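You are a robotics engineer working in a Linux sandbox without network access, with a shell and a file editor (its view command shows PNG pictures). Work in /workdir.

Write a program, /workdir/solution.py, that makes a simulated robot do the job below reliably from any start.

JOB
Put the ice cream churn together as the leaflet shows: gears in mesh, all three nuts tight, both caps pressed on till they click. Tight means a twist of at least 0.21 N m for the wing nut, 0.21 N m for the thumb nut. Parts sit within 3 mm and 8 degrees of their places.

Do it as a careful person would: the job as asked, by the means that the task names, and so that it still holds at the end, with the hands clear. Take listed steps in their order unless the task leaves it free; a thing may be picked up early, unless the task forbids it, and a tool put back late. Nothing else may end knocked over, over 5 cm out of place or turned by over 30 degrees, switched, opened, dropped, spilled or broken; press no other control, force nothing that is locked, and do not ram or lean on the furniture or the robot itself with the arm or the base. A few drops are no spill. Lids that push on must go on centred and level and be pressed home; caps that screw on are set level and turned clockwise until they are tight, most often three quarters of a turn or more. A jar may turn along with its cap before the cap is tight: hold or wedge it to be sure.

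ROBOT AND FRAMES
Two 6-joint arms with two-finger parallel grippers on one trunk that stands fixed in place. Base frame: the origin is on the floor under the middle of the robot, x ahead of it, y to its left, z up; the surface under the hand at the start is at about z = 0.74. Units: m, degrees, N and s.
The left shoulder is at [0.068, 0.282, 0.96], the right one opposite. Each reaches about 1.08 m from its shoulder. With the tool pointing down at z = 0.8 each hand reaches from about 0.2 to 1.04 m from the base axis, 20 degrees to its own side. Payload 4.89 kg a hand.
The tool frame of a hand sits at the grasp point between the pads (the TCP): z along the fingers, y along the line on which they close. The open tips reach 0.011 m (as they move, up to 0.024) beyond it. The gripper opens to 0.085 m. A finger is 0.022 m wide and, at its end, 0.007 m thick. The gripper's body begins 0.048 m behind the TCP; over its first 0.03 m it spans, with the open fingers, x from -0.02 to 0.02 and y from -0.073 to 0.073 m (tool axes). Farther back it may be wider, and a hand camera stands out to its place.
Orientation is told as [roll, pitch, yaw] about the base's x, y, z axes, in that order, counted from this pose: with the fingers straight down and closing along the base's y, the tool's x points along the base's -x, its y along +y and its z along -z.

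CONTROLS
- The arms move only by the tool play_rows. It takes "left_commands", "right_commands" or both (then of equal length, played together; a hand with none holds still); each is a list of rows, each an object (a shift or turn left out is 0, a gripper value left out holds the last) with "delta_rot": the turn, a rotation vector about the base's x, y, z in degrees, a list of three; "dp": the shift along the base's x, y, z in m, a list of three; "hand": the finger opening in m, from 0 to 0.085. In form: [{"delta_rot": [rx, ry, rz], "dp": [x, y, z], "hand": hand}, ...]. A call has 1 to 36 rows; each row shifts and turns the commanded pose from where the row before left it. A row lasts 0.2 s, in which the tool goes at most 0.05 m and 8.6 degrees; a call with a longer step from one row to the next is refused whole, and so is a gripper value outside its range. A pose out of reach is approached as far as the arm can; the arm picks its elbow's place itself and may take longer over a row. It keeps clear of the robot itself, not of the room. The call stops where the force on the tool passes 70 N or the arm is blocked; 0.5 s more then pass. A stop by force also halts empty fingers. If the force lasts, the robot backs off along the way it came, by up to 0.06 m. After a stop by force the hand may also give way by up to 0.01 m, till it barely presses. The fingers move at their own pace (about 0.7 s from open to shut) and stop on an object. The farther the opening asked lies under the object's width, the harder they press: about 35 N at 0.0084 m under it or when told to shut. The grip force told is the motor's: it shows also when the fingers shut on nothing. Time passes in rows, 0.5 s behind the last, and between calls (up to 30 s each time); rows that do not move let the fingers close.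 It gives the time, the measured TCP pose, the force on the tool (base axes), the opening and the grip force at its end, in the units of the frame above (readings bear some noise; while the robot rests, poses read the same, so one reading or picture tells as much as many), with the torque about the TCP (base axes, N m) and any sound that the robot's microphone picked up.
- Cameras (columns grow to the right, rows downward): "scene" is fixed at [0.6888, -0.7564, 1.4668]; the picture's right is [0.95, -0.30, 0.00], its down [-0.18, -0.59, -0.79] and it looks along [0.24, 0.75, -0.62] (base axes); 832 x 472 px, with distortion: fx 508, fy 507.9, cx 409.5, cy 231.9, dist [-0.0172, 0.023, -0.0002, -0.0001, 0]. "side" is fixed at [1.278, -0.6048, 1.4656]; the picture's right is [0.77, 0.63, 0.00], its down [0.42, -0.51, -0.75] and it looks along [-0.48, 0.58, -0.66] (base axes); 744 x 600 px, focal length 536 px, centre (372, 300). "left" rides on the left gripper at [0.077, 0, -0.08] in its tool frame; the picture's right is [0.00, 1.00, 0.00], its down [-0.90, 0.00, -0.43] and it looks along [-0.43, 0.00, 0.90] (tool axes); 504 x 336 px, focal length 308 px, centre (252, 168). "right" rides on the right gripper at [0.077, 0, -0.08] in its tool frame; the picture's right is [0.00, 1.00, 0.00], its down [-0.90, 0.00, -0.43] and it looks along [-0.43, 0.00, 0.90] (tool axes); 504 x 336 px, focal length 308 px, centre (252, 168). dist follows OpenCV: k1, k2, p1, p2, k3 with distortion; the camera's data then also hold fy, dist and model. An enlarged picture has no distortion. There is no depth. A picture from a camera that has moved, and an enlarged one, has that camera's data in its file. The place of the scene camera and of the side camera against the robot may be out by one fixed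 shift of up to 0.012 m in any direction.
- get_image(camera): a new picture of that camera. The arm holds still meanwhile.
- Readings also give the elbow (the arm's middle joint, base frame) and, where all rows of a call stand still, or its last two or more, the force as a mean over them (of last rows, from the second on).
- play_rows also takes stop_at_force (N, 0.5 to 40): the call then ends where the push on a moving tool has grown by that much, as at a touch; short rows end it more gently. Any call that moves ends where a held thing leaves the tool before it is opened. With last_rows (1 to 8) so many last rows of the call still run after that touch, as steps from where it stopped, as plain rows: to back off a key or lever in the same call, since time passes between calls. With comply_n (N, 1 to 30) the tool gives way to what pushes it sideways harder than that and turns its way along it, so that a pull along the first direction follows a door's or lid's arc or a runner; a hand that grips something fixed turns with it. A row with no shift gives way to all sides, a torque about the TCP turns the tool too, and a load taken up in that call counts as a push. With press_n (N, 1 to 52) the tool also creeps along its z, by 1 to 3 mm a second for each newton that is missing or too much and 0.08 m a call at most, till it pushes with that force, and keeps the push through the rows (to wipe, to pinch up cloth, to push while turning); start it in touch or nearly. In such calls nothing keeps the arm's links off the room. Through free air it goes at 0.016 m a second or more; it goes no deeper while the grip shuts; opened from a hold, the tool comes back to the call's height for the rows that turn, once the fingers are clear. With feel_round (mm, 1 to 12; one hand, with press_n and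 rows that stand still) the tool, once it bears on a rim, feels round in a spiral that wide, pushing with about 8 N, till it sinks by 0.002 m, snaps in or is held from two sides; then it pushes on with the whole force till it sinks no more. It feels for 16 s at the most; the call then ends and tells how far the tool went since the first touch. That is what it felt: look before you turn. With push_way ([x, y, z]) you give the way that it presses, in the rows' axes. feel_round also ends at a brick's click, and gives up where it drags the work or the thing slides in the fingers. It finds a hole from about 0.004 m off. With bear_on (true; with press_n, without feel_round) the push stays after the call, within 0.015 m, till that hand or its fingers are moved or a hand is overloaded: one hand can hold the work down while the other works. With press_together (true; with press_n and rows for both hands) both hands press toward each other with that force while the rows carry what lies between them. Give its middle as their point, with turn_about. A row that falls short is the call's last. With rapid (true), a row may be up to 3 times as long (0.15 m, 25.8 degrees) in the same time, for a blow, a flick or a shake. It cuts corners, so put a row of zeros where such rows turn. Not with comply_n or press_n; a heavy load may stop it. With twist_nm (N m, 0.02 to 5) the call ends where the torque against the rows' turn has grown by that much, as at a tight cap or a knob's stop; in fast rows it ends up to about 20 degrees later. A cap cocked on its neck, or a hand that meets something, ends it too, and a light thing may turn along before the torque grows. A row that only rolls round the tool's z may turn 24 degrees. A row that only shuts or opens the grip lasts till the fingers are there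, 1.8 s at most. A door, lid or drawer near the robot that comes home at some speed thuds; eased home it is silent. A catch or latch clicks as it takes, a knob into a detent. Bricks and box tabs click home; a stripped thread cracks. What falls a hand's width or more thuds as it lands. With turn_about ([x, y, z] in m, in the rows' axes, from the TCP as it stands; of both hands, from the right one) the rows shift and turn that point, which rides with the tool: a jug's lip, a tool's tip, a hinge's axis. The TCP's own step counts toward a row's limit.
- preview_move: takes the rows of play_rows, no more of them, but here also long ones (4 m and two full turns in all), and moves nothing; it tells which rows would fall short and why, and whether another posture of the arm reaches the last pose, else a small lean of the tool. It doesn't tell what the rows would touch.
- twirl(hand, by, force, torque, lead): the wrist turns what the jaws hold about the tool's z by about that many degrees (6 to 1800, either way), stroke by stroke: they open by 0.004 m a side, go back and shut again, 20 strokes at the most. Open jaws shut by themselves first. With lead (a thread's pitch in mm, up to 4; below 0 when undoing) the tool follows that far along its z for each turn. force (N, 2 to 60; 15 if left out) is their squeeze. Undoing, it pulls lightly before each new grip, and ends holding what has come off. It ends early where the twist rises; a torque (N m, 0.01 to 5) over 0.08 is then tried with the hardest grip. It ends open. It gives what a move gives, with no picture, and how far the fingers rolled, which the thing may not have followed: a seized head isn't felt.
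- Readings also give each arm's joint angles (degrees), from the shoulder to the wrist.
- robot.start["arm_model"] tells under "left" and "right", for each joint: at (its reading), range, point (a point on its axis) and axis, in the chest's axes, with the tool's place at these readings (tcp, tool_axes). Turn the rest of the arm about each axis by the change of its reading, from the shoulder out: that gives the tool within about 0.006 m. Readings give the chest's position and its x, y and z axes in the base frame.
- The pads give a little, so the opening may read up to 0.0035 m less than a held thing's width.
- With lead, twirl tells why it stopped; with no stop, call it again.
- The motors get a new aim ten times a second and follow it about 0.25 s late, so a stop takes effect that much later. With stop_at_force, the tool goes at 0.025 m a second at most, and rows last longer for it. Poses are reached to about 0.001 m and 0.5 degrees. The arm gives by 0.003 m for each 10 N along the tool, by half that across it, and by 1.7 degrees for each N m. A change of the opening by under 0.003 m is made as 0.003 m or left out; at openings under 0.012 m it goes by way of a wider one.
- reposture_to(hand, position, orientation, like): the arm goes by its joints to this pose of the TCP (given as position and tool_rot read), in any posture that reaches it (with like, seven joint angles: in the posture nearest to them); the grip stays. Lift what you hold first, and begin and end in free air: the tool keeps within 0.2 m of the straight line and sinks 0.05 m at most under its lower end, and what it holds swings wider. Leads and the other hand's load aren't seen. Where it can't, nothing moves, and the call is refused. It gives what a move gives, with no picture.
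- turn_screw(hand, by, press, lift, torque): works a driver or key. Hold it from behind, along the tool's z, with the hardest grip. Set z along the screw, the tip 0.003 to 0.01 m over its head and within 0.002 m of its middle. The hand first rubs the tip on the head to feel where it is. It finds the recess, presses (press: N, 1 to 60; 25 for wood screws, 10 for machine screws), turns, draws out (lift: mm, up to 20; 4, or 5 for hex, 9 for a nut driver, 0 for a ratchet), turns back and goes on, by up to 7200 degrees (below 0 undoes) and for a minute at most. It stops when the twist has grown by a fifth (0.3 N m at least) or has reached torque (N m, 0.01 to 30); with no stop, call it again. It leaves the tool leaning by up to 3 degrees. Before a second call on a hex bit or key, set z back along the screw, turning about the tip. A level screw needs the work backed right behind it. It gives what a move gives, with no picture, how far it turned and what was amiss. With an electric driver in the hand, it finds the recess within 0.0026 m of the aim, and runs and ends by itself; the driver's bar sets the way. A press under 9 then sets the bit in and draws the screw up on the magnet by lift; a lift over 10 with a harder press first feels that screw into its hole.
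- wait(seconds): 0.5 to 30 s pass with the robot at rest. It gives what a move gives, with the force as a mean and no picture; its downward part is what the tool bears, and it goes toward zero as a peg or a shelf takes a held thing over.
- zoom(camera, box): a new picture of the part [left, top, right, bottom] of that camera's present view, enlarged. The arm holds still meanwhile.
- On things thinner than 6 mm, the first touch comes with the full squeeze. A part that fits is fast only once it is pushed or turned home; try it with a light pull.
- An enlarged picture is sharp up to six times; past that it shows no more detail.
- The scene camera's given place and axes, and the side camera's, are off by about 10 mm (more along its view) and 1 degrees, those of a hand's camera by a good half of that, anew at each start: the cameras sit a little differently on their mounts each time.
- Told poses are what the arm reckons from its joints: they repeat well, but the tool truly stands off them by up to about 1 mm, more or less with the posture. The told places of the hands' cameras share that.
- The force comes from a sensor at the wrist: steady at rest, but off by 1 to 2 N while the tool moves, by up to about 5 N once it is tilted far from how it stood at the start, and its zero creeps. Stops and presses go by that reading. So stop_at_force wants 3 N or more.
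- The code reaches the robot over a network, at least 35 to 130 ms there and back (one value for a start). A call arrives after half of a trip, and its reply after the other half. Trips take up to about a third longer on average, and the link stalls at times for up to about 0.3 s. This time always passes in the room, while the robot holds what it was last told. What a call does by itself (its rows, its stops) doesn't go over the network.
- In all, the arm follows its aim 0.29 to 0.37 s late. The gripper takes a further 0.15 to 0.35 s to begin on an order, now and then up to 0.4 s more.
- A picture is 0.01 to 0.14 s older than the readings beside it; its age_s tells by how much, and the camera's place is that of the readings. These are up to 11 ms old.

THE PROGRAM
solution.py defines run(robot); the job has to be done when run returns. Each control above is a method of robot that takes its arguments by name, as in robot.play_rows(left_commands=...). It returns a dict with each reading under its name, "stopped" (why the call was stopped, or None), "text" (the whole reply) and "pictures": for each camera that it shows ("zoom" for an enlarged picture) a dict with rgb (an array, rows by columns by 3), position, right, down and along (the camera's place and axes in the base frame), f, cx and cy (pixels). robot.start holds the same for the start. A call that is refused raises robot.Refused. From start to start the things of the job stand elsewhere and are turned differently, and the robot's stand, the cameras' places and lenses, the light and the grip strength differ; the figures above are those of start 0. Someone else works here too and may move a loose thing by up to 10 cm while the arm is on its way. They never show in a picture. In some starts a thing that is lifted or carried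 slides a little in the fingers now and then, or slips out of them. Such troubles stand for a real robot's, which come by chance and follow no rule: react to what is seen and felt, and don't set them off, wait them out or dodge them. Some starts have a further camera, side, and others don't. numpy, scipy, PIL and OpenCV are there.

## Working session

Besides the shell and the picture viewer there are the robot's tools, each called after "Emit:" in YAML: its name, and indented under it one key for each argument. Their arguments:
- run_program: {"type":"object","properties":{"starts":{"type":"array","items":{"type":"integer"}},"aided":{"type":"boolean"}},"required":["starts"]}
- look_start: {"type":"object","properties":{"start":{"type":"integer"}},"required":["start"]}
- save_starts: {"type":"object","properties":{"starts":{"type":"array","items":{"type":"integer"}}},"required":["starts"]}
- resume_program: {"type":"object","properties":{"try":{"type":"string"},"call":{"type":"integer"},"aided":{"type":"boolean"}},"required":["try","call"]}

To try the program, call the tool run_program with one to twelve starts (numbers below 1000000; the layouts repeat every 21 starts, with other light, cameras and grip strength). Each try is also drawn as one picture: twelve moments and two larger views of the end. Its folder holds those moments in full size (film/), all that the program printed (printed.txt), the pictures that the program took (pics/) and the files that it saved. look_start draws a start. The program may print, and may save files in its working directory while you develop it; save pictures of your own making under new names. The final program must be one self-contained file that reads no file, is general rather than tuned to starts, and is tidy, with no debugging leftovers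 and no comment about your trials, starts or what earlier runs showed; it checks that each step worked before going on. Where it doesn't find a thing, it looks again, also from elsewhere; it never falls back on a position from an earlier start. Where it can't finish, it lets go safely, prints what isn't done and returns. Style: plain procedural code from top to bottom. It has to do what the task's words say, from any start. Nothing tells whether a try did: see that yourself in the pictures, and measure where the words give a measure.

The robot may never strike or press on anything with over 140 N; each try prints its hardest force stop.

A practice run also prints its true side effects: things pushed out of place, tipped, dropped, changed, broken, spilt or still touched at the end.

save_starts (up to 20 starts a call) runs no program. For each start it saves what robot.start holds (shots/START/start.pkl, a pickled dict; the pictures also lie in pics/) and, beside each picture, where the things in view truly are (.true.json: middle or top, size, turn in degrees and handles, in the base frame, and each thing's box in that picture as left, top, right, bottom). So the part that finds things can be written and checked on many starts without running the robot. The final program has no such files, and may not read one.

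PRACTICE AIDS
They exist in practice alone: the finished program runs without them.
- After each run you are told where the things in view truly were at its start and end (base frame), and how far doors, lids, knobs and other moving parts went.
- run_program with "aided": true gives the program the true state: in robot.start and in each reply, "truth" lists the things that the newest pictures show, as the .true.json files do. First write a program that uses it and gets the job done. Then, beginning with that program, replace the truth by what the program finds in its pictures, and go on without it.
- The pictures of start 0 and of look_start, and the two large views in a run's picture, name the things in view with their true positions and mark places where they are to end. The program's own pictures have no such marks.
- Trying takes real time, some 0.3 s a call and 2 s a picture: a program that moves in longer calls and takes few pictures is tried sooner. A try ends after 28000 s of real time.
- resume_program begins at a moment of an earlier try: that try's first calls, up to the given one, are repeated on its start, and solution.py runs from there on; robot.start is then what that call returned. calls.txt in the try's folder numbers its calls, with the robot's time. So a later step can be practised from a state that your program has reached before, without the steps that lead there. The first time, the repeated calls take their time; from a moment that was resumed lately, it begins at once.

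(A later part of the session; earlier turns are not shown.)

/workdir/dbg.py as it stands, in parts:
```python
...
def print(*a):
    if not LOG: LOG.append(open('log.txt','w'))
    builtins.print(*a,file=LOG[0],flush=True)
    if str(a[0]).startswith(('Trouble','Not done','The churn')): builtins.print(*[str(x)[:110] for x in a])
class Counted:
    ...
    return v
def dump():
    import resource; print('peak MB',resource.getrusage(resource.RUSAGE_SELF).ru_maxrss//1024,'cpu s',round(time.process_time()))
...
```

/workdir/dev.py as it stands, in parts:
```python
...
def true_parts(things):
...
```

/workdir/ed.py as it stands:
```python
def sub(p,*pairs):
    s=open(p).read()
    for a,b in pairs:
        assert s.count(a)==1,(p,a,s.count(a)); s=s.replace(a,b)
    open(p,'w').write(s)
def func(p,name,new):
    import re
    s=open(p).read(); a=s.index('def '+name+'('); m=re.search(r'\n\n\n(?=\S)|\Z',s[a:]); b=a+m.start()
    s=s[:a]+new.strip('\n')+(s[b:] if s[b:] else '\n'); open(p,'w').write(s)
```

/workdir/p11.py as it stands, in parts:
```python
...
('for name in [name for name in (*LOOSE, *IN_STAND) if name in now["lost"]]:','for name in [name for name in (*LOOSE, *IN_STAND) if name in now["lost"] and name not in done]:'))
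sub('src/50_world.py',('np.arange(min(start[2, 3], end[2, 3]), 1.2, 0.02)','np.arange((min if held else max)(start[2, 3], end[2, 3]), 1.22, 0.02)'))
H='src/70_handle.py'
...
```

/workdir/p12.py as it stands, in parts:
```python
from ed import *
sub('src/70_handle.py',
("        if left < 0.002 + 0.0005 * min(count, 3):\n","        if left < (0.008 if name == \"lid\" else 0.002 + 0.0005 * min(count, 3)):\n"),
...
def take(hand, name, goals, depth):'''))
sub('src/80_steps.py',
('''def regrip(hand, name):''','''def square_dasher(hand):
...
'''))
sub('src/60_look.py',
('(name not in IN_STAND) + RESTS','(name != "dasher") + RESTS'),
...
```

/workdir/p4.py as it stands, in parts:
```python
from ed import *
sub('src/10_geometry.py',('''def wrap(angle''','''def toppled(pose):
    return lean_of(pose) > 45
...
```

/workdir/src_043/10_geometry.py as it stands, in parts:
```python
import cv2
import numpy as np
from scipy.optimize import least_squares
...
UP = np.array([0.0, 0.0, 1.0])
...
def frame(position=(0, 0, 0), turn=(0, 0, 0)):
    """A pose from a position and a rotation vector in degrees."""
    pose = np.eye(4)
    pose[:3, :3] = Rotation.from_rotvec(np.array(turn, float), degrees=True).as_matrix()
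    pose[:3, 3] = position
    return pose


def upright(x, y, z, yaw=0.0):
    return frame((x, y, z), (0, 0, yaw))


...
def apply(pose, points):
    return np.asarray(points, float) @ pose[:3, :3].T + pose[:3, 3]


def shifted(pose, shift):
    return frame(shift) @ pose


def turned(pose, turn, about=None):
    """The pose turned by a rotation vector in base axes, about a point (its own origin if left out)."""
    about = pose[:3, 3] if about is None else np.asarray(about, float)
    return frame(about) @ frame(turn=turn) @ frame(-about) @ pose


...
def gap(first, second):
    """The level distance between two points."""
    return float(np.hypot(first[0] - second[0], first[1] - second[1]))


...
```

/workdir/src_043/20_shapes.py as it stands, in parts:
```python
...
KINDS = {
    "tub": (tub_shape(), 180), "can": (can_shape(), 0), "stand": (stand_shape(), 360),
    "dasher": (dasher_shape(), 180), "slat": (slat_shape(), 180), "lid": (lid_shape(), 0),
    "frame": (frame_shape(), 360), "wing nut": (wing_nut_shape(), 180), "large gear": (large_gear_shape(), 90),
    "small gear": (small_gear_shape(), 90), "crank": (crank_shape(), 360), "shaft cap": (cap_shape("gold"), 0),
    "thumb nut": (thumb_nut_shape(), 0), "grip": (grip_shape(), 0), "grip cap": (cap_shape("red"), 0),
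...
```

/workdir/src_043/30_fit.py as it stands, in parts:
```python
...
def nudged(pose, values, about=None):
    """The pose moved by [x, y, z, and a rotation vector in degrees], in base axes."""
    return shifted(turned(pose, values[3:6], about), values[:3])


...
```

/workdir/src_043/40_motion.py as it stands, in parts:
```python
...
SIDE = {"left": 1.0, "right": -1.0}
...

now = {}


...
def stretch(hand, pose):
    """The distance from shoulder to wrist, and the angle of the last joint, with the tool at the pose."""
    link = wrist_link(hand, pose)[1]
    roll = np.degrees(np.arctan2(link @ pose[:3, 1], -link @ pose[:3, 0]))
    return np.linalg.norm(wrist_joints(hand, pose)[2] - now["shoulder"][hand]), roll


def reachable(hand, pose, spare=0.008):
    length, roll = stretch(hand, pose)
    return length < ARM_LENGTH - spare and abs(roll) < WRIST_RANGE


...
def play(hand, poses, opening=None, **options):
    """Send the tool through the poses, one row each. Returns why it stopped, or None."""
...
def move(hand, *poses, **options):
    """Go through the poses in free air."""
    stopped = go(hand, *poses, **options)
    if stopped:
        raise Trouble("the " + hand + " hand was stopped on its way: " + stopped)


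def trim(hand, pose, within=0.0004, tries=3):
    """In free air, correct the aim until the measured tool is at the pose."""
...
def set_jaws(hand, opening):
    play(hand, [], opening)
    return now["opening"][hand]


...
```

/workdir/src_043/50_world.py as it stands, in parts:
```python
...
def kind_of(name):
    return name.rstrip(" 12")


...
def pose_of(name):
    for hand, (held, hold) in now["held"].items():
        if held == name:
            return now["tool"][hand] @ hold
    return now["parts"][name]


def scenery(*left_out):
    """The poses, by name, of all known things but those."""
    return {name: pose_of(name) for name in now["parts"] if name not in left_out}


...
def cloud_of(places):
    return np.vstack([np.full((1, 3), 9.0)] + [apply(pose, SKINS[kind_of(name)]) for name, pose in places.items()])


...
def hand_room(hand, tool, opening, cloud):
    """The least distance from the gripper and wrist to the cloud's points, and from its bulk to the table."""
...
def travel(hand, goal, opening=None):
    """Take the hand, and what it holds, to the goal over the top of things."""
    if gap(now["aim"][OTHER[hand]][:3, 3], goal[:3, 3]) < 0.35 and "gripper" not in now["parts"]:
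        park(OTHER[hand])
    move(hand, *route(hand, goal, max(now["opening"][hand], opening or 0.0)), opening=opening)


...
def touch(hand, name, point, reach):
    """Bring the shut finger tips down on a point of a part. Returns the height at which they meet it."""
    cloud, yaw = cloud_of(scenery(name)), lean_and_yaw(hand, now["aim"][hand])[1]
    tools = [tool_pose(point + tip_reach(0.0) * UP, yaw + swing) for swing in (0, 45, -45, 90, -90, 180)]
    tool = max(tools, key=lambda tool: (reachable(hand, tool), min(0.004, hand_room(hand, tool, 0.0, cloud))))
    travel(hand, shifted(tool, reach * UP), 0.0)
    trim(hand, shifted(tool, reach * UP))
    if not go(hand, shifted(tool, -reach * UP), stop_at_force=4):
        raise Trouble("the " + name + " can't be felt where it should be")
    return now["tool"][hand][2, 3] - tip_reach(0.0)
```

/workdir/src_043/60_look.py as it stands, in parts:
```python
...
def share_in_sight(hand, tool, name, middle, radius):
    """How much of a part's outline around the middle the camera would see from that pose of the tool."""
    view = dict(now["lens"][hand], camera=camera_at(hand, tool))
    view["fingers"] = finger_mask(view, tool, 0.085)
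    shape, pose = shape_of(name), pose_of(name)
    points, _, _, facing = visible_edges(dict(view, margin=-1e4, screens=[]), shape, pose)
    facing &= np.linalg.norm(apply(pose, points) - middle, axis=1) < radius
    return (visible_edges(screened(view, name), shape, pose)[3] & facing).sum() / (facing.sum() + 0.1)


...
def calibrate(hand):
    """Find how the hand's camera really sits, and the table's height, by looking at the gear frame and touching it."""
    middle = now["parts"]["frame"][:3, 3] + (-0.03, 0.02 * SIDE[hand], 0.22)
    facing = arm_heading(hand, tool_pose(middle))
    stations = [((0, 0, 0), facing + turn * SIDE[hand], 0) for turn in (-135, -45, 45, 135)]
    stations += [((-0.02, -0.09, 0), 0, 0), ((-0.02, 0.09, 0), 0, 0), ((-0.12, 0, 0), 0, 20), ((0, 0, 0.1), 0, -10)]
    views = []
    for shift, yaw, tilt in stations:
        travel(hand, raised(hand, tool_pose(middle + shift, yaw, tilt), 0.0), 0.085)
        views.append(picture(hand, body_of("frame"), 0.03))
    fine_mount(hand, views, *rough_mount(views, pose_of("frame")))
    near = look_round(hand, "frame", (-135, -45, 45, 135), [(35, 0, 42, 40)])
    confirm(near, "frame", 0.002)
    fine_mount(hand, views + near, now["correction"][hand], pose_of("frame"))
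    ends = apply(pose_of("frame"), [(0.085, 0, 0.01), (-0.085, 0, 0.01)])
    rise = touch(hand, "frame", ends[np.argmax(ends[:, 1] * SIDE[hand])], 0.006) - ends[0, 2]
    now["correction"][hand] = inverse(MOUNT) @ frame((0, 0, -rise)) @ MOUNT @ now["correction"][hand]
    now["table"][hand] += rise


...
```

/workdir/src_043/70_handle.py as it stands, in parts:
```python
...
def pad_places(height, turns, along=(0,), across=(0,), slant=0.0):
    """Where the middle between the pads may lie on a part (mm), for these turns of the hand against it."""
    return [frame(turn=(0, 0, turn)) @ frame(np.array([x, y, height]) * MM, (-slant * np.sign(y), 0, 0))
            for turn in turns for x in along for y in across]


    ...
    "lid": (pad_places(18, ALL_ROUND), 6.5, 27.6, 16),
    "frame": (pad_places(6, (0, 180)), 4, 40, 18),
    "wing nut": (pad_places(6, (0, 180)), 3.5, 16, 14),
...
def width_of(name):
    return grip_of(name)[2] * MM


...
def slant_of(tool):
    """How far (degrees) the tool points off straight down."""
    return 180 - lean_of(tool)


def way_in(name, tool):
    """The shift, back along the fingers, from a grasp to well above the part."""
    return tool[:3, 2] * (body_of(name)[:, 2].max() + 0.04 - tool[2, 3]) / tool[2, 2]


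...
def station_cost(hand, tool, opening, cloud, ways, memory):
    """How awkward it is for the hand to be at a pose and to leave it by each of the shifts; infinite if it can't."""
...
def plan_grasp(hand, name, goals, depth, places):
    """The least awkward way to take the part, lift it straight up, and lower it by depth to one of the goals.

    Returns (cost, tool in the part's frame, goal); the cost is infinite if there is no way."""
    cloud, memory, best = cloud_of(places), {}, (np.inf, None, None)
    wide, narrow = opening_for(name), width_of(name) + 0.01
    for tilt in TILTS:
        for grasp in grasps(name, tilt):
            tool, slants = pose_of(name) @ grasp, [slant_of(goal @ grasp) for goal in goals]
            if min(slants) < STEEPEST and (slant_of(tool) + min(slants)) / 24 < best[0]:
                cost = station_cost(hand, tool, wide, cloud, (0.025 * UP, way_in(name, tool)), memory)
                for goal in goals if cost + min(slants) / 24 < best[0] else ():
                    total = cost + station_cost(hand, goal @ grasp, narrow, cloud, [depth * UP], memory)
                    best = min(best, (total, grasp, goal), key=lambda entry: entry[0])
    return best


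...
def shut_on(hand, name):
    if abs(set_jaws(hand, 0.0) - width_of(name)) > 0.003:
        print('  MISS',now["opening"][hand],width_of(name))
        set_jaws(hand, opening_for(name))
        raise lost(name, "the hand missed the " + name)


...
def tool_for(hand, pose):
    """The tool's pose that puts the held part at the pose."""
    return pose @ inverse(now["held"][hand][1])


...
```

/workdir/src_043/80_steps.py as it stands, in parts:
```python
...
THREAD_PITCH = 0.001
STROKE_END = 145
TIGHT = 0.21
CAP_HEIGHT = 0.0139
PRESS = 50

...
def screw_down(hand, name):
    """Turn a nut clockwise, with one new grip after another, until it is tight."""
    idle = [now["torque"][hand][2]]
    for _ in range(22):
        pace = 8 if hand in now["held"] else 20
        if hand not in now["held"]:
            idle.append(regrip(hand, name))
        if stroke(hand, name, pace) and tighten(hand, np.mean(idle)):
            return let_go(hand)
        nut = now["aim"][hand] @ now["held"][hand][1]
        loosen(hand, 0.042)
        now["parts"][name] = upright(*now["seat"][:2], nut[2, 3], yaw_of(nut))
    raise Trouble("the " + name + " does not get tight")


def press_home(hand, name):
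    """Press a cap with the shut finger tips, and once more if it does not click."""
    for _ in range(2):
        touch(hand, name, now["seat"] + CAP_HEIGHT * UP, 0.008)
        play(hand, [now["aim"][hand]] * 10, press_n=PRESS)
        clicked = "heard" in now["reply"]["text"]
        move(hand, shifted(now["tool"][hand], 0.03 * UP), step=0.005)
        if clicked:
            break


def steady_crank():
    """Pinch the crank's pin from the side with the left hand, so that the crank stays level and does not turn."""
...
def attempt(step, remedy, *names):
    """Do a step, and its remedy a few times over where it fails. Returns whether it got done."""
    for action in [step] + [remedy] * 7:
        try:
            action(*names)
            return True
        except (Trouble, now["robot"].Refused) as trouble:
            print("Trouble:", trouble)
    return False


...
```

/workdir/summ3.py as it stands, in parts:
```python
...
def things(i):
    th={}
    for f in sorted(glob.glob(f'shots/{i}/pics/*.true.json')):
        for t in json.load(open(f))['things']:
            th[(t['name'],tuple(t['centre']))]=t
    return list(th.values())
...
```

```bash
cd /workdir && cat > p13.py <<'E'
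from ed import *
sub('src/50_world.py',("""    travel(hand, shifted(tool, reach * UP), 0.0)
    trim(""","""    travel(hand, shifted(tool, reach * UP), 0.0)
    set_jaws(hand, 0.0)
    trim("""))
sub('src/60_look.py',("""    rise = touch(hand, "frame", ends[np.argmax(ends[:, 1] * SIDE[hand])], 0.006) - ends[0, 2]
""","""    rise = min(touch(hand, "frame", ends[np.argmax(ends[:, 1] * SIDE[hand])], 0.006) for _ in range(2)) - ends[0, 2]
"""))
sub('src/70_handle.py',('''"frame": (pad_places(6, (0, 180)), 4, 40, 18),''','''"frame": (pad_places(6, (0, 180), along=(0, 20, -20, 40, -40, 60, -60)), 4, 40, 18),'''),
("""                cost = station_cost(hand, tool, wide, cloud, (0.025 * UP, way_in(name, tool)), memory)
""","""                cost = station_cost(hand, tool, wide, cloud, (0.025 * UP, way_in(name, tool)), memory)
                cost += 50 * abs(apply(grasp, (0, 0, 0.015))[0]) * (name == "frame")
"""))
E
python3 p13.py && cat > t27.py <<'E'
# frame grasp on the layouts and at smaller distances
from dev import *
import summ3
now.update(table={'left':.74,'right':.74},held={},failed=[],lost=set(),fitted=['tub'],tool={},aim={})
def plan(tag):
    t=time.time(); goals=[upright(.68,-.33,.74,y) for y in (0,90,180,270)][1::2]
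    places={k:v for k,v in scenery('frame').items() if gap(v[:3,3],(.68,-.33))>.22 or k=='tub'}
    c,g,goal=plan_grasp('right','frame',goals,.02,places)
    print(tag,'d',round(gap(pose_of('frame')[:3,3],pose_of('tub')[:3,3])*1e3),'cost',round(c,2),*( () if g is None else ('along',round(apply(g,(0,0,.015))[0]*1e3),'tilt',round(slant_of(g)))),f'{time.time()-t:.1f}s')
for i in list(range(21)):
    if i==20: now['parts']={'tub':upright(.895,.007,.74,99),'frame':upright(.744,.029,.74,-89.5)}
    else:
        P={}
        for k,p in true_parts(summ3.things(i)):
            if k in('slat','wing nut'): k+=' 2' if k+' 1' in P else ' 1'
            if k in KINDS or kind_of(k) in KINDS: P[k]=p
        now['parts']=P
    plan(i)
for d in (145,140,135,130,125,120):
    now['parts']={'tub':upright(.895,.007,.74,99),'frame':upright(.895-d/1e3,.007,.74,-89.5)}; plan('near')
E
python3 t27.py; head -5 runs/043_start20/calls.txt; grep -n "" runs/043_start20/calls.txt | sed -n 305,312p | cut -c1-300
```

```text
0 d 179 cost 0.26 along 0 tilt 0 0.4s
1 d 209 cost 0.22 along 0 tilt 0 0.3s
2 d 172 cost 1.38 along 20 tilt 0 2.2s
3 d 178 cost 0.31 along 0 tilt 0 0.4s
4 d 215 cost 0.3 along 0 tilt 0 0.3s
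5 d 196 cost 0.25 along 0 tilt 0 0.4s
6 d 203 cost 0.29 along 0 tilt 0 0.3s
7 d 169 cost 2.48 along 0 tilt 0 3.3s
8 d 228 cost 0.28 along 0 tilt 0 0.2s
9 d 195 cost 0.28 along 0 tilt 0 0.3s
10 d 223 cost 0.24 along 0 tilt 0 0.3s
11 d 191 cost 0.2 along 0 tilt 0 0.3s
12 d 185 cost 0.29 along 0 tilt 0 0.4s
13 d 181 cost 0.26 along 0 tilt 0 0.4s
14 d 181 cost 0.28 along 0 tilt 0 0.4s
15 d 236 cost 0.29 along 0 tilt 0 0.4s
16 d 225 cost 0.31 along 0 tilt 0 0.2s
17 d 229 cost 0.23 along 0 tilt 0 0.4s
18 d 228 cost 0.25 along 0 tilt 0 0.3s
19 d 202 cost 0.29 along 0 tilt 0 0.3s
20 d 153 cost 3.28 along -60 tilt 0 2.7s
near d 145 cost 5.29 along -60 tilt 24 4.6s
near d 140 cost 5.53 along -60 tilt 24 4.2s
near d 135 cost 6.61 along 60 tilt 32 4.5s
near d 130 cost 7.38 along 60 tilt 32 4.9s
near d 125 cost 8.26 along 60 tilt 40 4.6s
near d 120 cost 9.2 along 60 tilt 40 4.8s
1 2.1 s play_rows
2 4.8 s play_rows
3 4.9 s get_image
4 6.6 s play_rows
5 6.7 s get_image
305:305 606.9 s play_rows
306:306 609.0 s play_rows
307:307 609.0 s zoom
308:308 610.4 s play_rows
309:309 619.0 s play_rows
310:310 619.9 s play_rows
311:311 622.0 s play_rows
312:312 622.9 s play_rows
```

```bash
cd /workdir && sed -n 141,149p runs/043_start20/log.txt | cut -c1-220; sed -n 212,222p runs/043_start20/log.txt | cut -c1-220; grep -rn -i -E "mass|weigh|kg" shots/0/pics/*.true.json | head -3; grep -h -E "wait" runs/0*_start0/log.txt runs/0*_start0/printed.txt 2>/dev/null | head
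```

```text
  #300 settle1 frame 0.84 [744.2  29.6 739.7] yaw -89.5 lean [0. 0.] moved [0.3 0.5 0. ] 0.0
  #307 slide frame 0.81 [ 0.03 -0.02 -0.1 ] [ 0.04 -0.41  0.05] op 0.0399
  #308 took frame right tilt 32 roll -54 op 0.0399 N 42.7
  #311 play_ {'stop_at_force': 4} r 622.0 [0.6612, -0.3333, 0.7656] [0.4, 31.9, -89.5] F [-0.4, 1.8, -2.9] T [-0.19, -0.02, -0.01] op 0.0399 42.5 the force
  #318 settle2 thumb nut 0.68 [672.1 -53.5 740.3] yaw 0.0 lean [0. 0.] moved [-0.6  0.2  0.5] 0.0
  #320 settle1 thumb nut 0.60 [672.3 -53.7 740.3] yaw 0.0 lean [0. 0.] moved [ 0.1 -0.2  0. ] 0.0
  #327 slide thumb nut 0.70 [-0.59  0.06  0.76] [-0. -0. -0.] op 0.0267
  #328 took thumb nut right tilt 0 roll 5 op 0.0267 N 42.5
  #330 play_ {'stop_at_force': 4} r 648.8 [0.7587, -0.2003, 0.7672] [0.3, 0.1, 0.9] F [-0.5, 0.9, 1.1] T [-0.09, -0.03, 0.02] op 0.0267 43.3 the force
  #540 settle6 tub 0.77 [721.4   9.7 739.3] yaw -89.3 lean [0. 0.] moved [0.3 0.4 0.3] 0.2
  #544 settle2 frame 0.94 [ 662.3 -325.1  740.2] yaw 90.1 lean [0. 0.] moved [ 0.1  0.2 -0.1] -0.1
  #546 settle1 frame 0.91 [ 662.4 -324.9  740.2] yaw 90.1 lean [0. 0.] moved [0.2 0.1 0. ] 0.0
  #553 slide frame 0.96 [-0.63  0.02  0.35] [ 0.01 -0.73  0.04] op 0.0399
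  #554 took frame right tilt 0 roll 86 op 0.0399 N 42.8
  #556 slide frame 0.91 [-0.79  0.08  0.73] [ 0.   -0.75  0.08] op 0.0399
  #560 play_ {'stop_at_force': 4} r 1043.3 [0.721, 0.0094, 0.9145] [0.1, -0.3, 90.9] F [-0.6, 0.5, -1.8] T [-0.16, -0.08, 0.01] op 0.0399 42.7 the force
  pecked frame [ 0.5 -0.4  0.9] yaw -0.0 lean [-0.1  0.2] calls 4
  #568 settle3 frame 0.86 [721.4   9.3 889.5] yaw -89.3 lean [0.2 0.1] moved [ 0.  -0.4  0.2] -0.0
  fitted frame [  0.4   0.  150.2] yaw -0.0 lean [0. 0.]
CHECK frame call 568 t 1054.6 real 1570
  #370 wait {'seconds': 0.5} l 690.0 [0.7164, 0.1229, 0.9245] [0.1, 0.2, 13.4] F [-0.3, -0.3, -0.2] T [0.07, -0.05, -0.03] op 0.0421 0.1 
  #372 wait {'seconds': 0.5} l 692.2 [0.7159, 0.1233, 0.9643] [0.0, 0.1, 13.4] F [-0.1, -0.7, -0.3] T [0.13, 0.0, -0.01] op 0.0421 0.0 
  #374 wait {'seconds': 0.5} l 695.0 [0.716, 0.089, 0.9403] [0.1, 0.1, 0.0] F [-0.2, -0.2, 0.0] T [0.03, -0.03, -0.02] op 0.0 26.8 
  #353 wait {'seconds': 3} r 604.5 [0.7178, -0.038, 0.9586] [0.3, -0.2, 12.6] F [-1.2, 0.6, -0.4] T [-0.07, -0.18, 0.03] op 0.0403 0.1 
```

```bash
cd /workdir && cat runs/04*/log.txt runs/03*/log.txt | grep NEWS | sed -E 's/#[0-9]+//; s/[0-9.]+/N/g' | cut -c1-200 | sort | uniq -c | sort -rn | head -20; grep -h -B2 -A1 "heard" runs/043_start2[0-4]/log.txt | cut -c1-200
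```

```text
    278    NEWS play_rows ['stops so far: N, the hardest at N N']
     73    NEWS play_rows ['right hand out of reach, approached as far as the arm can: row N (row N: the arm would meet the other arm; short by N m and N degrees)']
     52    NEWS play_rows ['heard: snap']
     10    NEWS play_rows ['heard: thud']
      6    NEWS play_rows ['left hand out of reach, approached as far as the arm can: row N (row N: joint N at its end (N is at the shoulder); short by N m and N degrees)']
      3    NEWS play_rows ['left hand out of reach, approached as far as the arm can: row N (row N: the arm would meet the other arm; short by N m and N degrees)']
      2    NEWS play_rows ['the left tool went since the first touch: [N, N, -N]']
      2    NEWS play_rows ['the left tool went since the first touch: [-N, N, -N]']
      2    NEWS play_rows ['heard: thud, thud']
      1    NEWS play_rows ['the left tool went since the first touch: [N, N, N]']
      1    NEWS play_rows ['the left tool went since the first touch: [-N, -N, -N]']
      1    NEWS play_rows ['heard: thud', 'stops so far: N, the hardest at N N']
  pecked shaft cap [ 0.5 -0.  -0.8] yaw -0.0 lean [-0.  -0.2] calls 2
  #921 play_ {'stop_at_force': 4} r 1638.5 [0.7213, 0.0105, 0.9567] [-0.1, -0.2, 0.0] F [0.2, 0.1, 1.5] T [-0.02, 0.02, 0.01] op 0.0 33.2 the force
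  #922 NEWS play_rows ['heard: snap']
  #922 play_ {'press_n': 50} r 1641.2 [0.721, 0.011, 0.9552] [0.1, -0.8, 0.0] F [-8.0, -4.7, 49.8] T [-0.17, 0.29, 0.0] op 0.0 32.9 
--
  pecked grip cap [-0.1  0.3  0.1] yaw 0.0 lean [-0.1  0.2] calls 3
  #1112 play_ {'stop_at_force': 4} r 1970.8 [0.6556, -0.0544, 1.0196] [-0.1, 0.0, -3.2] F [0.1, 0.8, 2.0] T [-0.1, 0.0, 0.02] op 0.0 32.8 the force
  #1113 NEWS play_rows ['heard: snap']
  #1113 play_ {'press_n': 50} r 1973.5 [0.6536, -0.0543, 1.0164] [0.1, -0.5, -3.2] F [-11.2, -3.9, 49.3] T [-0.16, 0.25, 0.01] op 0.0 32.3 
--
  pecked shaft cap [ 0.4 -0.1 -1.9] yaw -0.1 lean [0.2 0.1] calls 2
  #1169 play_ {'stop_at_force': 4} r 2030.7 [0.7226, 0.0067, 0.9581] [0.1, 0.1, -3.5] F [-0.2, 0.6, 1.3] T [-0.05, -0.01, 0.04] op 0.0 15.3 the force
  #1170 NEWS play_rows ['heard: snap']
  #1170 play_ {'press_n': 50} r 2033.4 [0.7232, 0.007, 0.9569] [0.5, -0.7, -3.5] F [-6.0, -1.6, 51.2] T [-0.18, 0.29, 0.03] op 0.0 14.9 
--
  pecked grip cap [ 0.3 -0.2 -0.6] yaw -0.1 lean [0.  0.3] calls 3
  #1389 play_ {'stop_at_force': 4} r 2423.4 [0.6543, -0.0578, 1.0211] [-0.1, 0.1, -2.6] F [-0.2, 0.5, 2.2] T [-0.04, -0.03, 0.03] op 0.0 15.0 the force
  #1390 NEWS play_rows ['heard: snap']
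  #1390 play_ {'press_n': 50} r 2426.1 [0.6525, -0.0582, 1.0175] [0.1, -0.6, -2.6] F [-10.7, -2.3, 49.6] T [-0.12, 0.15, 0.0] op 0.0 15.2 
--
  pecked shaft cap [0.5 0.7 0.5] yaw 0.0 lean [0.4 0. ] calls 4
  #722 play_ {'stop_at_force': 4} r 1321.8 [0.7211, 0.0099, 0.9571] [0.2, 0.1, -1.4] F [0.4, -0.6, 1.8] T [0.08, 0.06, -0.01] op 0.0 26.1 the force
  #723 NEWS play_rows ['heard: snap']
  #723 play_ {'press_n': 50} r 1324.5 [0.7217, 0.0099, 0.9559] [0.6, -0.7, -1.4] F [-3.1, -4.6, 49.1] T [0.05, 0.34, 0.0] op 0.0 27.4 
--
  pecked grip cap [-0.5  0.4  0.3] yaw 0.0 lean [0.1 0.2] calls 4
  #920 play_ {'stop_at_force': 4} r 1681.5 [0.6545, -0.0519, 1.0201] [0.1, 0.0, 24.8] F [0.1, -1.1, 2.1] T [0.19, -0.02, -0.02] op 0.0 27.1 the force
  #921 NEWS play_rows ['heard: snap']
  #921 play_ {'press_n': 50} r 1684.3 [0.6525, -0.0518, 1.0168] [0.0, -0.5, 24.8] F [-10.8, -4.4, 49.7] T [0.05, 0.28, -0.04] op 0.0 26.9 
--
  pecked shaft cap [-0.6  0.1 -0.8] yaw -0.1 lean [-0.  -0.1] calls 4
  #673 play_ {'stop_at_force': 4} r 1221.7 [0.7265, 0.0205, 0.9572] [0.1, 0.2, 7.0] F [0.5, -0.6, 2.6] T [0.07, 0.05, 0.0] op 0.0 11.1 the force
  #674 NEWS play_rows ['heard: snap']
  #674 play_ {'press_n': 50} r 1224.4 [0.7266, 0.0209, 0.9559] [0.2, -0.5, 7.0] F [-7.5, -4.4, 50.1] T [-0.12, 0.27, 0.02] op 0.0 10.9 
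--
  pecked grip cap [-0.5  0.2  0.6] yaw -0.1 lean [ 0.  -0.3] calls 3
  #901 play_ {'stop_at_force': 4} r 1615.7 [0.6661, -0.0492, 1.0203] [0.0, -0.1, 1.4] F [-0.2, -0.4, 2.5] T [0.07, -0.02, 0.01] op 0.0 11.1 the force
  #902 NEWS play_rows ['heard: snap']
  #902 play_ {'press_n': 50} r 1618.5 [0.6638, -0.0488, 1.017] [0.1, -0.5, 1.4] F [-12.0, -5.3, 48.6] T [-0.08, 0.29, -0.01] op 0.0 11.1 
--
  pecked shaft cap [-0.1  0.2  0.2] yaw 0.3 lean [-0.2 -0.2] calls 4
  #698 play_ {'stop_at_force': 4} r 1177.2 [0.72, 0.0123, 0.957] [-0.5, -0.1, 2.8] F [0.3, 0.0, 1.5] T [-0.02, 0.0, 0.01] op 0.0 32.6 the force
  #699 NEWS play_rows ['heard: snap']
  #699 play_ {'press_n': 50} r 1179.8 [0.7195, 0.013, 0.9558] [0.0, -0.7, 2.8] F [-6.5, -3.9, 49.5] T [-0.18, 0.35, 0.01] op 0.0 30.9 
--
  pecked grip cap [-1.4  0.3  1.1] yaw -0.2 lean [-0.1 -0. ] calls 8
  #898 play_ {'stop_at_force': 4} r 1526.8 [0.6538, -0.0542, 1.02] [-0.1, -0.1, 13.2] F [1.7, 0.4, 1.9] T [-0.07, 0.21, -0.01] op 0.0 30.9 the force
  #899 NEWS play_rows ['heard: snap']
  #899 play_ {'press_n': 50} r 1529.5 [0.6521, -0.054, 1.0169] [0.1, -0.1, 13.3] F [-11.8, -5.2, 50.2] T [-0.14, 0.53, -0.01] op 0.0 30.8 
```

```bash
cd /workdir && cat src/30_fit.py src/35_detect.py
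```

```text
# ---------------------------------------------------------------- fitting shapes to pictures

CAMERA_SWAY = 0.00025


def project(view, points, camera=None):
    local = apply(inverse(view["camera"] if camera is None else camera), points)
    return view["centre"] + view["f"] * local[..., :2] / np.maximum(local[..., 2:], 1e-3)


def inside(view, pixels):
    margin = view.get("margin", 3)
    width, height = view["size"]
    return ((pixels[..., 0] >= margin) & (pixels[..., 0] < width - 1 - margin)
            & (pixels[..., 1] >= margin) & (pixels[..., 1] < height - 1 - margin))


def sample(image, pixels):
    pixels = pixels.astype(np.float32)
    return cv2.remap(image, pixels[..., 0], pixels[..., 1], cv2.INTER_LINEAR, borderMode=cv2.BORDER_REPLICATE)


def lens_of(taken):
    return {"f": taken["f"], "centre": np.array([taken["cx"], taken["cy"]]) - 0.5, "size": taken["rgb"].shape[1::-1]}


def finger_mask(view, tool, opening):
    """The pixels that the camera's own gripper covers."""
    mask = np.zeros(view["size"][::-1], np.uint8)
    for item in gripper_shape(opening)[4:]:
        corners = corners_of(item, 0.7 * MM)
        corners[:, 2] = np.maximum(corners[:, 2], -0.085)
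        pixels = np.clip(project(view, apply(tool, corners)), -2e4, 2e4).astype(np.int32)
        cv2.fillConvexPoly(mask, cv2.convexHull(pixels), 1)
    return mask > 0


def make_view(taken, tool, opening, correction):
    """A picture ready for fitting. The camera's place comes from the tool's reading, its axes from the picture."""
    told = tool @ MOUNT
    told[:3, :3] = Rotation.from_matrix(np.column_stack([taken[k] for k in ("right", "down", "along")])).as_matrix()
    image = cv2.GaussianBlur(np.log(taken["rgb"].astype(np.float32) + 40.0), (0, 0), 0.8)
    view = dict(lens_of(taken), told=told, camera=told @ correction, rgb=taken["rgb"], image=image, screens=[], tool=tool, opening=opening)
    view["fingers"] = finger_mask(view, tool, opening)
    return view


def visible_edges(view, shape, pose, camera=None):
    """The shape's outline points that the view shows: points (shape's frame), pixels, normals, mask."""
    camera = view["camera"] if camera is None else camera
    eye = apply(inverse(pose), camera[:3, 3])
    points, tangents = outline(shape, eye)
    pixels = project(view, apply(pose, points), camera)
    along = project(view, apply(pose, points + tangents * 1e-4), camera) - pixels
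    normals = along[:, ::-1] * (1, -1) / (np.linalg.norm(along, axis=1, keepdims=True) + 1e-12)
    shown = inside(view, pixels) & ~hidden(shape, points, eye)
    if "margin" not in view:
        shown[shown] = ~view["fingers"][tuple(pixels[shown, ::-1].astype(int).T)]
    for other, place in view["screens"]:
        into = inverse(place)
        shown &= ~hidden(other, apply(into @ pose, points), apply(into, camera[:3, 3]))
    return points, pixels, normals, shown


def nearest_edges(view, pixels, normals, spread):
    """For each point the offset (pixels, along its normal) and strength of the best edge close by."""
    steps = np.arange(-np.ceil(2.5 * spread) - 1, np.ceil(2.5 * spread) + 1.25, 0.5)
    across = pixels[:, None] + steps[None, :, None] * normals[:, None]
    tangents = normals[:, None, ::-1] * (1, -1)
    profile = sum(sample(view["image"], across + k * tangents) for k in (-1.5, 0, 1.5)) / 3
    slope = np.linalg.norm(profile[:, 2:] - profile[:, :-2], axis=2)
    before, here, after = slope[:, :-2], slope[:, 1:-1], slope[:, 2:]
    merit = np.sqrt(here) * np.exp(-0.5 * (steps[2:-2] / spread) ** 2) * (here >= before) * (here > after)
    best = (np.arange(len(pixels)), merit.argmax(1))
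    bend = np.minimum(before[best] - 2 * here[best] + after[best], -1e-6)
    offset = steps[2:-2][best[1]] + 0.5 * np.clip(0.5 * (before[best] - after[best]) / bend, -1, 1)
    return offset, here[best] * (merit[best] > 0)


def adjust(layout, loose, spreads=(4, 3, 2, 1.5, 1.2, 1.2)):
    """Find the values for which layout(values), a list of (view, shape, pose, camera), matches the pictures.

    loose gives how far from zero each value may be expected to lie. Returns the values and
    the share of the outline that found an edge."""
    loose = np.array(loose, float)
    values, support = np.zeros(len(loose)), 0.0
    for spread in spreads:
        aims = []
        for view, shape, pose, camera in layout(values):
            points, pixels, normals, shown = visible_edges(view, shape, pose, camera)
            offset, strength = nearest_edges(view, pixels, normals, spread)
            aims.append((points[shown], normals[shown], (pixels + offset[:, None] * normals)[shown], strength[shown]))
        strength = np.concatenate([aim[3] for aim in aims])
        if len(strength) < 12:
            return values, 0.0

        def misfit(trial):
            return np.concatenate([((project(view, apply(pose, points), camera) - pixels) * normals).sum(1)
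                                   for (view, _, pose, camera), (points, normals, pixels, _) in zip(layout(trial), aims)])

        error = misfit(values)
        slopes = np.column_stack([(misfit(values + step * 1e-3) - error) * 1e3 for step in np.diag(loose)])
        trust, step = strength ** 2 / (strength ** 2 + 0.03 ** 2), np.zeros(len(loose))
        for _ in range(5):
            weight = trust / (1 + ((error + slopes @ step) / (0.5 * spread)) ** 2) / 4
            step = -np.linalg.solve((slopes.T * weight) @ slopes + np.eye(len(loose)),
                                    (slopes.T * weight) @ error + values / loose)
        values = values + step * loose
        support = float(np.mean(trust * (np.abs(error + slopes @ step) < 1.2)))
    return values, support


def edge_maps(view, reach):
    """How clearly (0 to 255) an edge with each of eight normals passes within reach (pixels) of each pixel."""
    maps = view.setdefault("maps", {})
    if reach not in maps:
        across, down = (cv2.Sobel(view["image"], cv2.CV_32F, *order, scale=0.125) for order in ((1, 0), (0, 1)))
        angles = np.arange(8, dtype=np.float32) * np.float32(np.pi / 8)
        slopes = [np.linalg.norm(across * np.cos(a) + down * np.sin(a), axis=2) for a in angles]
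        layers = []
        for i in range(8):
            pure = np.maximum(slopes[i] - 1.5 * slopes[(i + 4) % 8], 0)
            clear = pure ** 2 / (pure ** 2 + 0.03 ** 2)
            if reach > 1:
                clear = cv2.dilate(clear, np.ones((2 * (reach // 2) + 1,) * 2, np.uint8))
            layers.append(cv2.GaussianBlur(clear, (0, 0), 0.5 * reach))
        maps[reach] = np.rint(255 * np.stack(layers)).astype(np.uint8)
    return maps[reach]


def shifted_pixels(view, points, shifts):
    """The whole pixels of the points under each shift, and which of them are in the picture and free of the fingers."""
    into = inverse(view["camera"])
    local = apply(into, points).astype(np.float32)[None] + (shifts @ into[:3, :3].T).astype(np.float32)[:, None]
    pixels = np.rint(view["centre"] + view["f"] * local[..., :2] / np.maximum(local[..., 2:], 1e-3)).astype(np.int32)
    within = inside(view, pixels)
    pixels *= within[..., None]
    return pixels, within & ~view["fingers"][pixels[..., 1], pixels[..., 0]]


def scan(view, shape, pose, shifts, reach):
    """For each shift of the pose, the sum of edge evidence along the outline and the number of points in view."""
    total, count = np.zeros(len(shifts)), np.zeros(len(shifts))
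    tiles = np.unique(np.rint(shifts[:, :2] / 0.08) @ (1, 1000), return_inverse=True)[1]
    for tile in range(tiles.max() + 1):
        cells = tiles == tile
        middle = shifts[cells].mean(0)
        trial = shifted(pose, middle)
        if len(shifts) > cells.sum() and not inside(dict(view, margin=-120), project(view, trial[:3, 3])):
            continue
        points, _, normals, shown = visible_edges(dict(view, margin=-60), shape, trial)
        pixels, within = shifted_pixels(view, apply(trial, points[shown]), shifts[cells] - middle)
        layer = np.rint(np.arctan2(normals[shown, 1], normals[shown, 0]) * 8 / np.pi).astype(int) % 8
        total[cells] = (edge_maps(view, reach)[layer, pixels[..., 1], pixels[..., 0]] * within).sum(1) / 255
        count[cells] = within.sum(1)
    return total, count


def span(half, step):
    count = int(np.ceil(half / step - 1e-9))
    return np.arange(-count, count + 1) * step


def search(views, shape, pose, half, yaw_half=0.0, rises=(0.0,), reach=3):
    """The level shift (and yaw, and rise) of the pose at which the shape lies best on the pictures' edges."""
    pixel = min(np.linalg.norm(view["camera"][:3, 3] - pose[:3, 3]) / view["f"] for view in views)
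    step = max(reach * pixel, half / 20)
    reach = int(round(step / pixel))
    extent = extent_of(shape, pose)
    shifts = np.stack(np.meshgrid(span(half, step), span(half, step), rises), -1).reshape(-1, 3)
    best = (-1.0, pose)
    for yaw in span(yaw_half, min(np.degrees(1.2 * step / extent), 6.0)):
        trial = turned(pose, (0, 0, yaw))
        total, count = np.sum([scan(view, shape, trial, shifts, reach) for view in views], 0)
        score = total / np.maximum(count, 0.8 * count.max() + 1)
        if score.max() > best[0]:
            best = (float(score.max()), shifted(trial, shifts[score.argmax()]))
    return best[1], best[0]


def nudged(pose, values, about=None):
    """The pose moved by [x, y, z, and a rotation vector in degrees], in base axes."""
    return shifted(turned(pose, values[3:6], about), values[:3])


def refine(views, shape, pose, loose, spreads=(6, 4, 3, 2, 1.5, 1.2, 1.2)):
    """The pose settled on the pictures' edges; loose holds the six allowances of nudged().

    Each camera may stand a little off its told place."""
    free = np.eye(6)[np.array(loose) > 0]

    def layout(values):
        trial = nudged(pose, values[:len(free)] @ free)
        sways = values[len(free):].reshape(-1, 2)
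        return [(view, shape, trial, view["camera"] @ frame((*sway, 0))) for view, sway in zip(views, sways)]

    values, support = adjust(layout, [*(free @ loose), *[CAMERA_SWAY] * 2 * len(views)], spreads)
    return nudged(pose, values[:len(free)] @ free), support


# ---------------------------------------------------------------- finding parts in wide pictures

# colour: ranges of hue (degrees), saturation and brightness, against the table's white
COLOURS = {
    "wood": (22, 48, 0.18, 0.9, 0.25, 2.0), "green": (110, 195, 0.28, 1.0, 0.06, 0.65),
    "red": (-15, 9, 0.5, 1.0, 0.14, 2.0), "gold": (33, 56, 0.48, 1.0, 0.25, 1.3),
    "brown": (9, 26, 0.36, 0.9, 0.15, 0.68), "black": (-90, 270, 0.0, 0.6, 0.0, 0.3),
    "dark": (-90, 270, 0.0, 1.0, 0.0, 0.6), "cream": (28, 75, 0.04, 0.35, 0.55, 2.0),
    "pale": (-90, 270, 0.0, 0.32, 0.4, 3.0), "steel": (-90, 270, 0.0, 0.28, 0.25, 3.0),
}


def colour_map(view, colour):
    """Which pixels have the colour; "busy" stands for any colour close to a clear edge."""
    maps = view.setdefault("maps", {})
    if colour == "busy" and colour not in maps:
        maps[colour] = cv2.dilate((edge_maps(view, 1).max(0) > 153).astype(np.uint8), np.ones((9, 9), np.uint8))
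    if "hsv" not in maps:
        pixels = view["rgb"][::4, ::4].reshape(-1, 3).astype(np.float32) + 1
        greyness = pixels.min(1) / pixels.max(1)
        pale = pixels[greyness >= min(0.62, np.percentile(greyness, 80))]
        white = np.median(pale[pale.sum(1) >= np.median(pale.sum(1))], 0)
        maps["hsv"] = cv2.cvtColor(cv2.GaussianBlur(view["rgb"] / white, (0, 0), 0.6), cv2.COLOR_RGB2HSV)
        maps["hsv"][..., 0] = wrap(maps["hsv"][..., 0] - 90) + 90
    if colour not in maps:
        ranges = np.array(COLOURS[colour])
        mask = ((maps["hsv"] >= ranges[::2]) & (maps["hsv"] <= ranges[1::2])).all(2)
        maps[colour] = cv2.dilate(mask.astype(np.uint8), np.ones((2, 2), np.uint8))
    return maps[colour]


def known_mask(view, things):
    """The pixels that the things, a list of (shape, pose), cover."""
    mask = np.zeros(view["size"][::-1], np.uint8)
    for shape, pose in things:
        for item in (item for item in shape if item[0] in ("box", "round")):
            pixels = np.clip(project(view, apply(pose, skin([item], 0.012))), -2e4, 2e4).astype(np.int32)
            cv2.fillConvexPoly(mask, cv2.convexHull(pixels), 1)
    return cv2.dilate(mask, np.ones((9, 9), np.uint8))


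def colour_hits(views, colour, points):
    """For each point, in how many views it has the colour and in how many it shows at all."""
    hits = np.zeros((len(points), 2), np.float32)
    for view in views:
        pixels, within = (part[0] for part in shifted_pixels(view, points, np.zeros((1, 3))))
        cells = pixels[:, 1], pixels[:, 0]
        hits[:, 0] += colour_map(view, colour)[cells] * within * (1 - 0.4 * view["known"][cells] if "known" in view else 1)
        hits[:, 1] += within
    return hits


def colour_share(views, shape, pose, grid, plans):
    """For the pose moved to each point of a level grid, how well its patches have their colours (0 to 1)."""
    step, size, sums = grid[0, 1, 0] - grid[0, 0, 0], grid.shape[1::-1], {}
    for points, colour in patches(shape, pose):
        for x, y, z in apply(pose, points) - pose[:3, 3]:
            key = (colour, round(z / 0.002))
            if key not in plans:
                plans[key] = colour_hits(views, colour, grid.reshape(-1, 3) + z * UP).reshape(*grid.shape[:2], 2)
            moved = cv2.warpAffine(plans[key], np.array([[1, 0, -x / step], [0, 1, -y / step]]), size)
            sums[colour] = sums.get(colour, 0) + moved
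    return np.prod([total[..., 0] / (total[..., 1] + 0.5) for total in sums.values()], 0).ravel() ** (1 / len(sums))


def likeness(views, shape, pose, left_out=None):
    """How well the shape's patches have their colours at the pose (0 to 1)."""
    sums = {}
    for points, colour in patches(shape, pose):
        if colour != left_out:
            sums[colour] = sums.get(colour, 0) + colour_hits(views, colour, apply(pose, points)).sum(0)
    return np.prod([hits / (count + 0.5) for hits, count in sums.values()]) ** (1 / max(1, len(sums)))


def calm(views, shape, pose):
    """1 where the bench around the shape is mostly bare, less amid a tangle of edges such as the leaflet's drawings."""
    body = apply(pose, outline(shape, np.ones(3))[0])
    middle = np.append(body.mean(0)[:2], body[:, 2].min())
    radius = np.linalg.norm((body - middle)[:, :2], axis=1).max() + 0.015
    busy, seen = colour_hits(views, "busy", middle + dots(radius, 0, count=24)).sum(0)
    return 1 - 0.7 * max(0.0, busy / (seen + 1) - 0.35)


def candidates(views, shape, symmetry, pose, half, others, count):
    """The likeliest places of the shape, as (score, pose), best first.

    The pose is shifted by up to half (x and y) and turned about the upright; others are the
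    (shape, pose) of the things whose places are taken."""
    extent = extent_of(shape, pose)
    step = max(0.003, extent / 25)
    turn = np.clip(np.degrees(1.5 * step / extent), 4, 20)
    grid = np.stack(np.meshgrid(span(half[0] + extent, step), span(half[1] + extent, step), 0.0), -1)[:, :, 0]
    shifts = grid.reshape(-1, 3)
    allowed = (np.abs(shifts[:, :2]) <= np.array(half) + step).all(1)
    for other, place in others:
        near = np.flatnonzero(np.hypot(*(shifts + pose[:3, 3] - place[:3, 3])[:, :2].T) < extent_of(other, place) + 0.02)
        feet = shifts[near] + pose[:3, 3] + 0.003 * UP
        allowed[near] &= depth_outside(other, apply(inverse(place), feet)) > 0.002
    plans, likely = {}, []
    trials = [turned(pose, (0, 0, yaw)) for yaw in (np.arange(0, symmetry, turn) if symmetry else [0.0])]
    shares = [colour_share(views, shape, trial, grid + pose[:3, 3], plans) * allowed for trial in trials]
    least = max(0.3, 0.7 * np.max(shares) * (extent > 0.04 and symmetry > 0))
    for trial, share in zip(trials, shares):
        cells = np.argsort(-share)[:max(500, int(2e5 / len(trials) ** 1.5))]
        cells = cells[share[cells] > least]
        if len(cells):
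            total, shown = 0, 0.3 * len(outline(shape, np.ones(3))[0])
            for view in views:
                reach = max(2, int(round(step * view["f"] / (view["camera"][2, 3] - pose[2, 3] + 0.03))))
                evidence, points = scan(view, shape, trial, shifts[cells], reach)
                total, shown = total + evidence, shown + points
            score = total / shown * np.sqrt(share[cells])
            likely += [(score[i], shifted(trial, shifts[cells[i]])) for i in np.argsort(-score)[:150]]
    picked = []
    for _, trial in sorted(likely, key=lambda entry: -entry[0]):
        if len(picked) < count and all(gap(trial[:3, 3], other[:3, 3]) > max(0.015, extent / 3) for other in picked):
            picked.append(trial)
    results = []
    for trial in picked:
        showing = sorted(views, key=lambda view: -visible_edges(view, shape, trial)[3].sum())[:3]
        trial, _ = search(showing, shape, trial, 1.5 * step, 2 * turn * bool(symmetry), reach=2)
        trial, support = refine(showing, shape, trial, (0.003, 0.003, 0, 0, 0, 4 * bool(symmetry)), spreads=(2, 1.5, 1.2))
        seen = sum(visible_edges(view, shape, trial)[3].mean() for view in showing)
        results.append((support * np.sqrt(likeness(showing, shape, trial) * seen / (seen + 0.25)), trial))
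    return sorted(results, key=lambda entry: -entry[0])
```

```bash
cd /workdir && cat > p14.py <<'E'
from ed import *
sub('src/70_handle.py',("""        print('  MISS',now["opening"][hand],width_of(name))
""",""))
func('src/80_steps.py','stroke','''
def free_to_turn(hand, name, tool):
    return reachable(hand, tool) and hand_room(hand, tool, width_of(name), cloud_of(scenery(name))) >= 0


def stroke(hand, name, pace):
    """Turn the held nut clockwise as far as the wrist goes, following its thread. Returns whether the twist rose."""
    nut, tools = now["aim"][hand] @ now["held"][hand][1], []
    loose, sweep, angle = max(0.0, nut[2, 3] - now["seat"][2]), STROKE_END - stretch(hand, now["aim"][hand])[1], 0
    while angle < sweep:
        angle += pace if loose - angle / 360 * THREAD_PITCH > 0.0012 else 7
        tool = tool_for(hand, nudged(nut, [0, 0, -min(loose, angle / 360 * THREAD_PITCH), 0, 0, -min(angle, sweep)]))
        if not free_to_turn(hand, name, tool):
            break
        tools.append(tool)
    return bool(tools and play(hand, tools, twist_nm=0.16))
''')
func('src/80_steps.py','tighten','''
def tighten(hand, name, idle):
    """Turn the held nut on in small steps, till the twist is well over tight or grows no more. Returns whether it is tight."""
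    twists, most = [], 0.0
    while len(twists) < NUDGES and free_to_turn(hand, name, turned(now["aim"][hand], (0, 0, -1.5))):
        play(hand, [turned(now["aim"][hand], (0, 0, -1.5))] * 2)
        twists.append(now["torque"][hand][2] - idle)
        most = max(most, np.sum(twists[-4:]) / 4)
        if most > (1.55 if len(twists) < 18 else 1.35) * TIGHT or len(twists) >= 8 and most < 0.35 * TIGHT:
            break
    tight = most > (1.2 if len(twists) == NUDGES else 1.35) * TIGHT
    if tight:
        print(f"The {name} is tight at {most:.2f} N m.")
    return tight
''')
func('src/80_steps.py','press_home','''
def press_home(hand, name):
    """Press a cap with the shut finger tips, and again if it does not click."""
    for _ in range(3):
        touch(hand, name, now["seat"] + CAP_HEIGHT * UP, 0.008)
        play(hand, [now["aim"][hand]] * 10, press_n=PRESS)
        clicked = "heard" in now["reply"]["text"]
        move(hand, shifted(now["tool"][hand], 0.03 * UP), step=0.005)
        if clicked:
            break
    print(f"The {name} has clicked home." if clicked else f"The {name} was pressed with {PRESS} N, but no click was heard.")
''')
sub('src/80_steps.py',("tighten(hand, np.mean(idle))","tighten(hand, name, np.mean(idle))"),("TIGHT = 0.21\n","TIGHT = 0.21\nNUDGES = 36\n"),
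('''except (Trouble, now["robot"].Refused) as trouble:
            print("Trouble:", trouble)
    return False''','''except (Trouble, now["robot"].Refused, ValueError, LookupError) as trouble:
            print("Trouble:", trouble)
    return False'''))
E
python3 p14.py; grep -n "feel_round\|push_way\|print(" src/*.py; python3 -m pyflakes --version 2>/dev/null; cat src/*.py > /tmp/all.py; python3 - <<'E'
import ast,re
s=open('/tmp/all.py').read(); t=ast.parse(s)
names=[n.name for n in t.body if isinstance(n,(ast.FunctionDef,ast.ClassDef))]+[x.id for n in t.body if isinstance(n,ast.Assign) for tg in n.targets for x in ast.walk(tg) if isinstance(x,ast.Name)]
for n in names:
    if len(re.findall(r'\b'+n+r'\b',s))<2: print('unused',n)
print(max(len(l) for l in s.split('\n')), sum(len(l)>130 for l in s.split('\n')))
print(re.findall(r'view\["(?:tool|opening)"\]',s))
E
```

```text
src/40_motion.py:105:        way = np.array(options.get("push_way", tool[:3, 2]))
src/40_motion.py:108:    now["aim"][hand] = tool if astray or "feel_round" in options else aim
src/60_look.py:349:            print("Trouble:", trouble)
src/80_steps.py:249:        print(f"The {name} is tight at {most:.2f} N m.")
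src/80_steps.py:277:    print(f"The {name} has clicked home." if clicked else f"The {name} was pressed with {PRESS} N, but no click was heard.")
src/80_steps.py:376:            print("Trouble:", trouble)
src/80_steps.py:402:            print("Trouble:", trouble)
src/80_steps.py:414:    print("Not done: " + ", ".join(left) if left else "The churn is put together.")
unused run
139 3
[]
```

```bash
cd /workdir && cat > p15.py <<'E'
from ed import *
sub('src/40_motion.py',('''        way = np.array(options.get("push_way", tool[:3, 2]))
        aim = shifted(aim, way * (way @ (tool - aim)[:3, 3]))
''','''        aim = shifted(aim, tool[:3, 2] * (tool[:3, 2] @ (tool - aim)[:3, 3]))
'''),('''tool if astray or "feel_round" in options else aim''','''tool if astray else aim'''),
('''now = {}
''','''# what is known at present: the readings, the poses of the parts, what each hand holds, what is fitted
now = {}
'''))
sub('src/30_fit.py',(", screens=[], tool=tool, opening=opening)",", screens=[])"))
sub('src/10_geometry.py',('import cv2\n','''"""Puts the ice cream churn together as its leaflet shows.

The parts are found by fitting their outlines to pictures from the hand cameras, which are first calibrated on the gear
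frame. The tub is drawn within reach of both hands; then each part is fetched, lowered onto its seat by feel, made fast
and looked at. After any trouble the bench is surveyed anew and the step is tried again.
"""

import cv2
'''))
s=open('dbg.py').read()
s=s.replace("def dump():","""_make_view=make_view
def make_view(taken,tool,opening,c): return dict(_make_view(taken,tool,opening,c),tool=tool,opening=opening)
def dump():""",1).replace("('Trouble','Not done','The churn')","('Trouble','Not done','The ')")
open('dbg.py','w').write(s)
E
python3 p15.py; awk 'length>128{print FILENAME": "FNR": "$0}' src/*.py
```

```text
src/20_shapes.py: 66:             shape += (line((6.2 * side, y, 9.65), (10.8 * side, y, 18.65), 4) + line((8 * side, y, 2.2), (15.7 * side, y, 6.3), 4)
src/20_shapes.py: 144:                + patch("busy", [(0, 0, z) for z in range(10, 171, 20)] + [(x, 0, z) for x in (40, -40) for z in (14, 73)], FALLEN)),
src/60_look.py: 337:         if not is_twin(name, pose) and all(np.linalg.norm(middle_of(name, pose) - middle_of(name, other)) > 0.02 for other in picked):
src/80_steps.py: 76:     way = [nudged(start, share * np.append((site - start)[:3, 3], turn_between(start, site))) for share in np.linspace(0, 1, 12)]
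```

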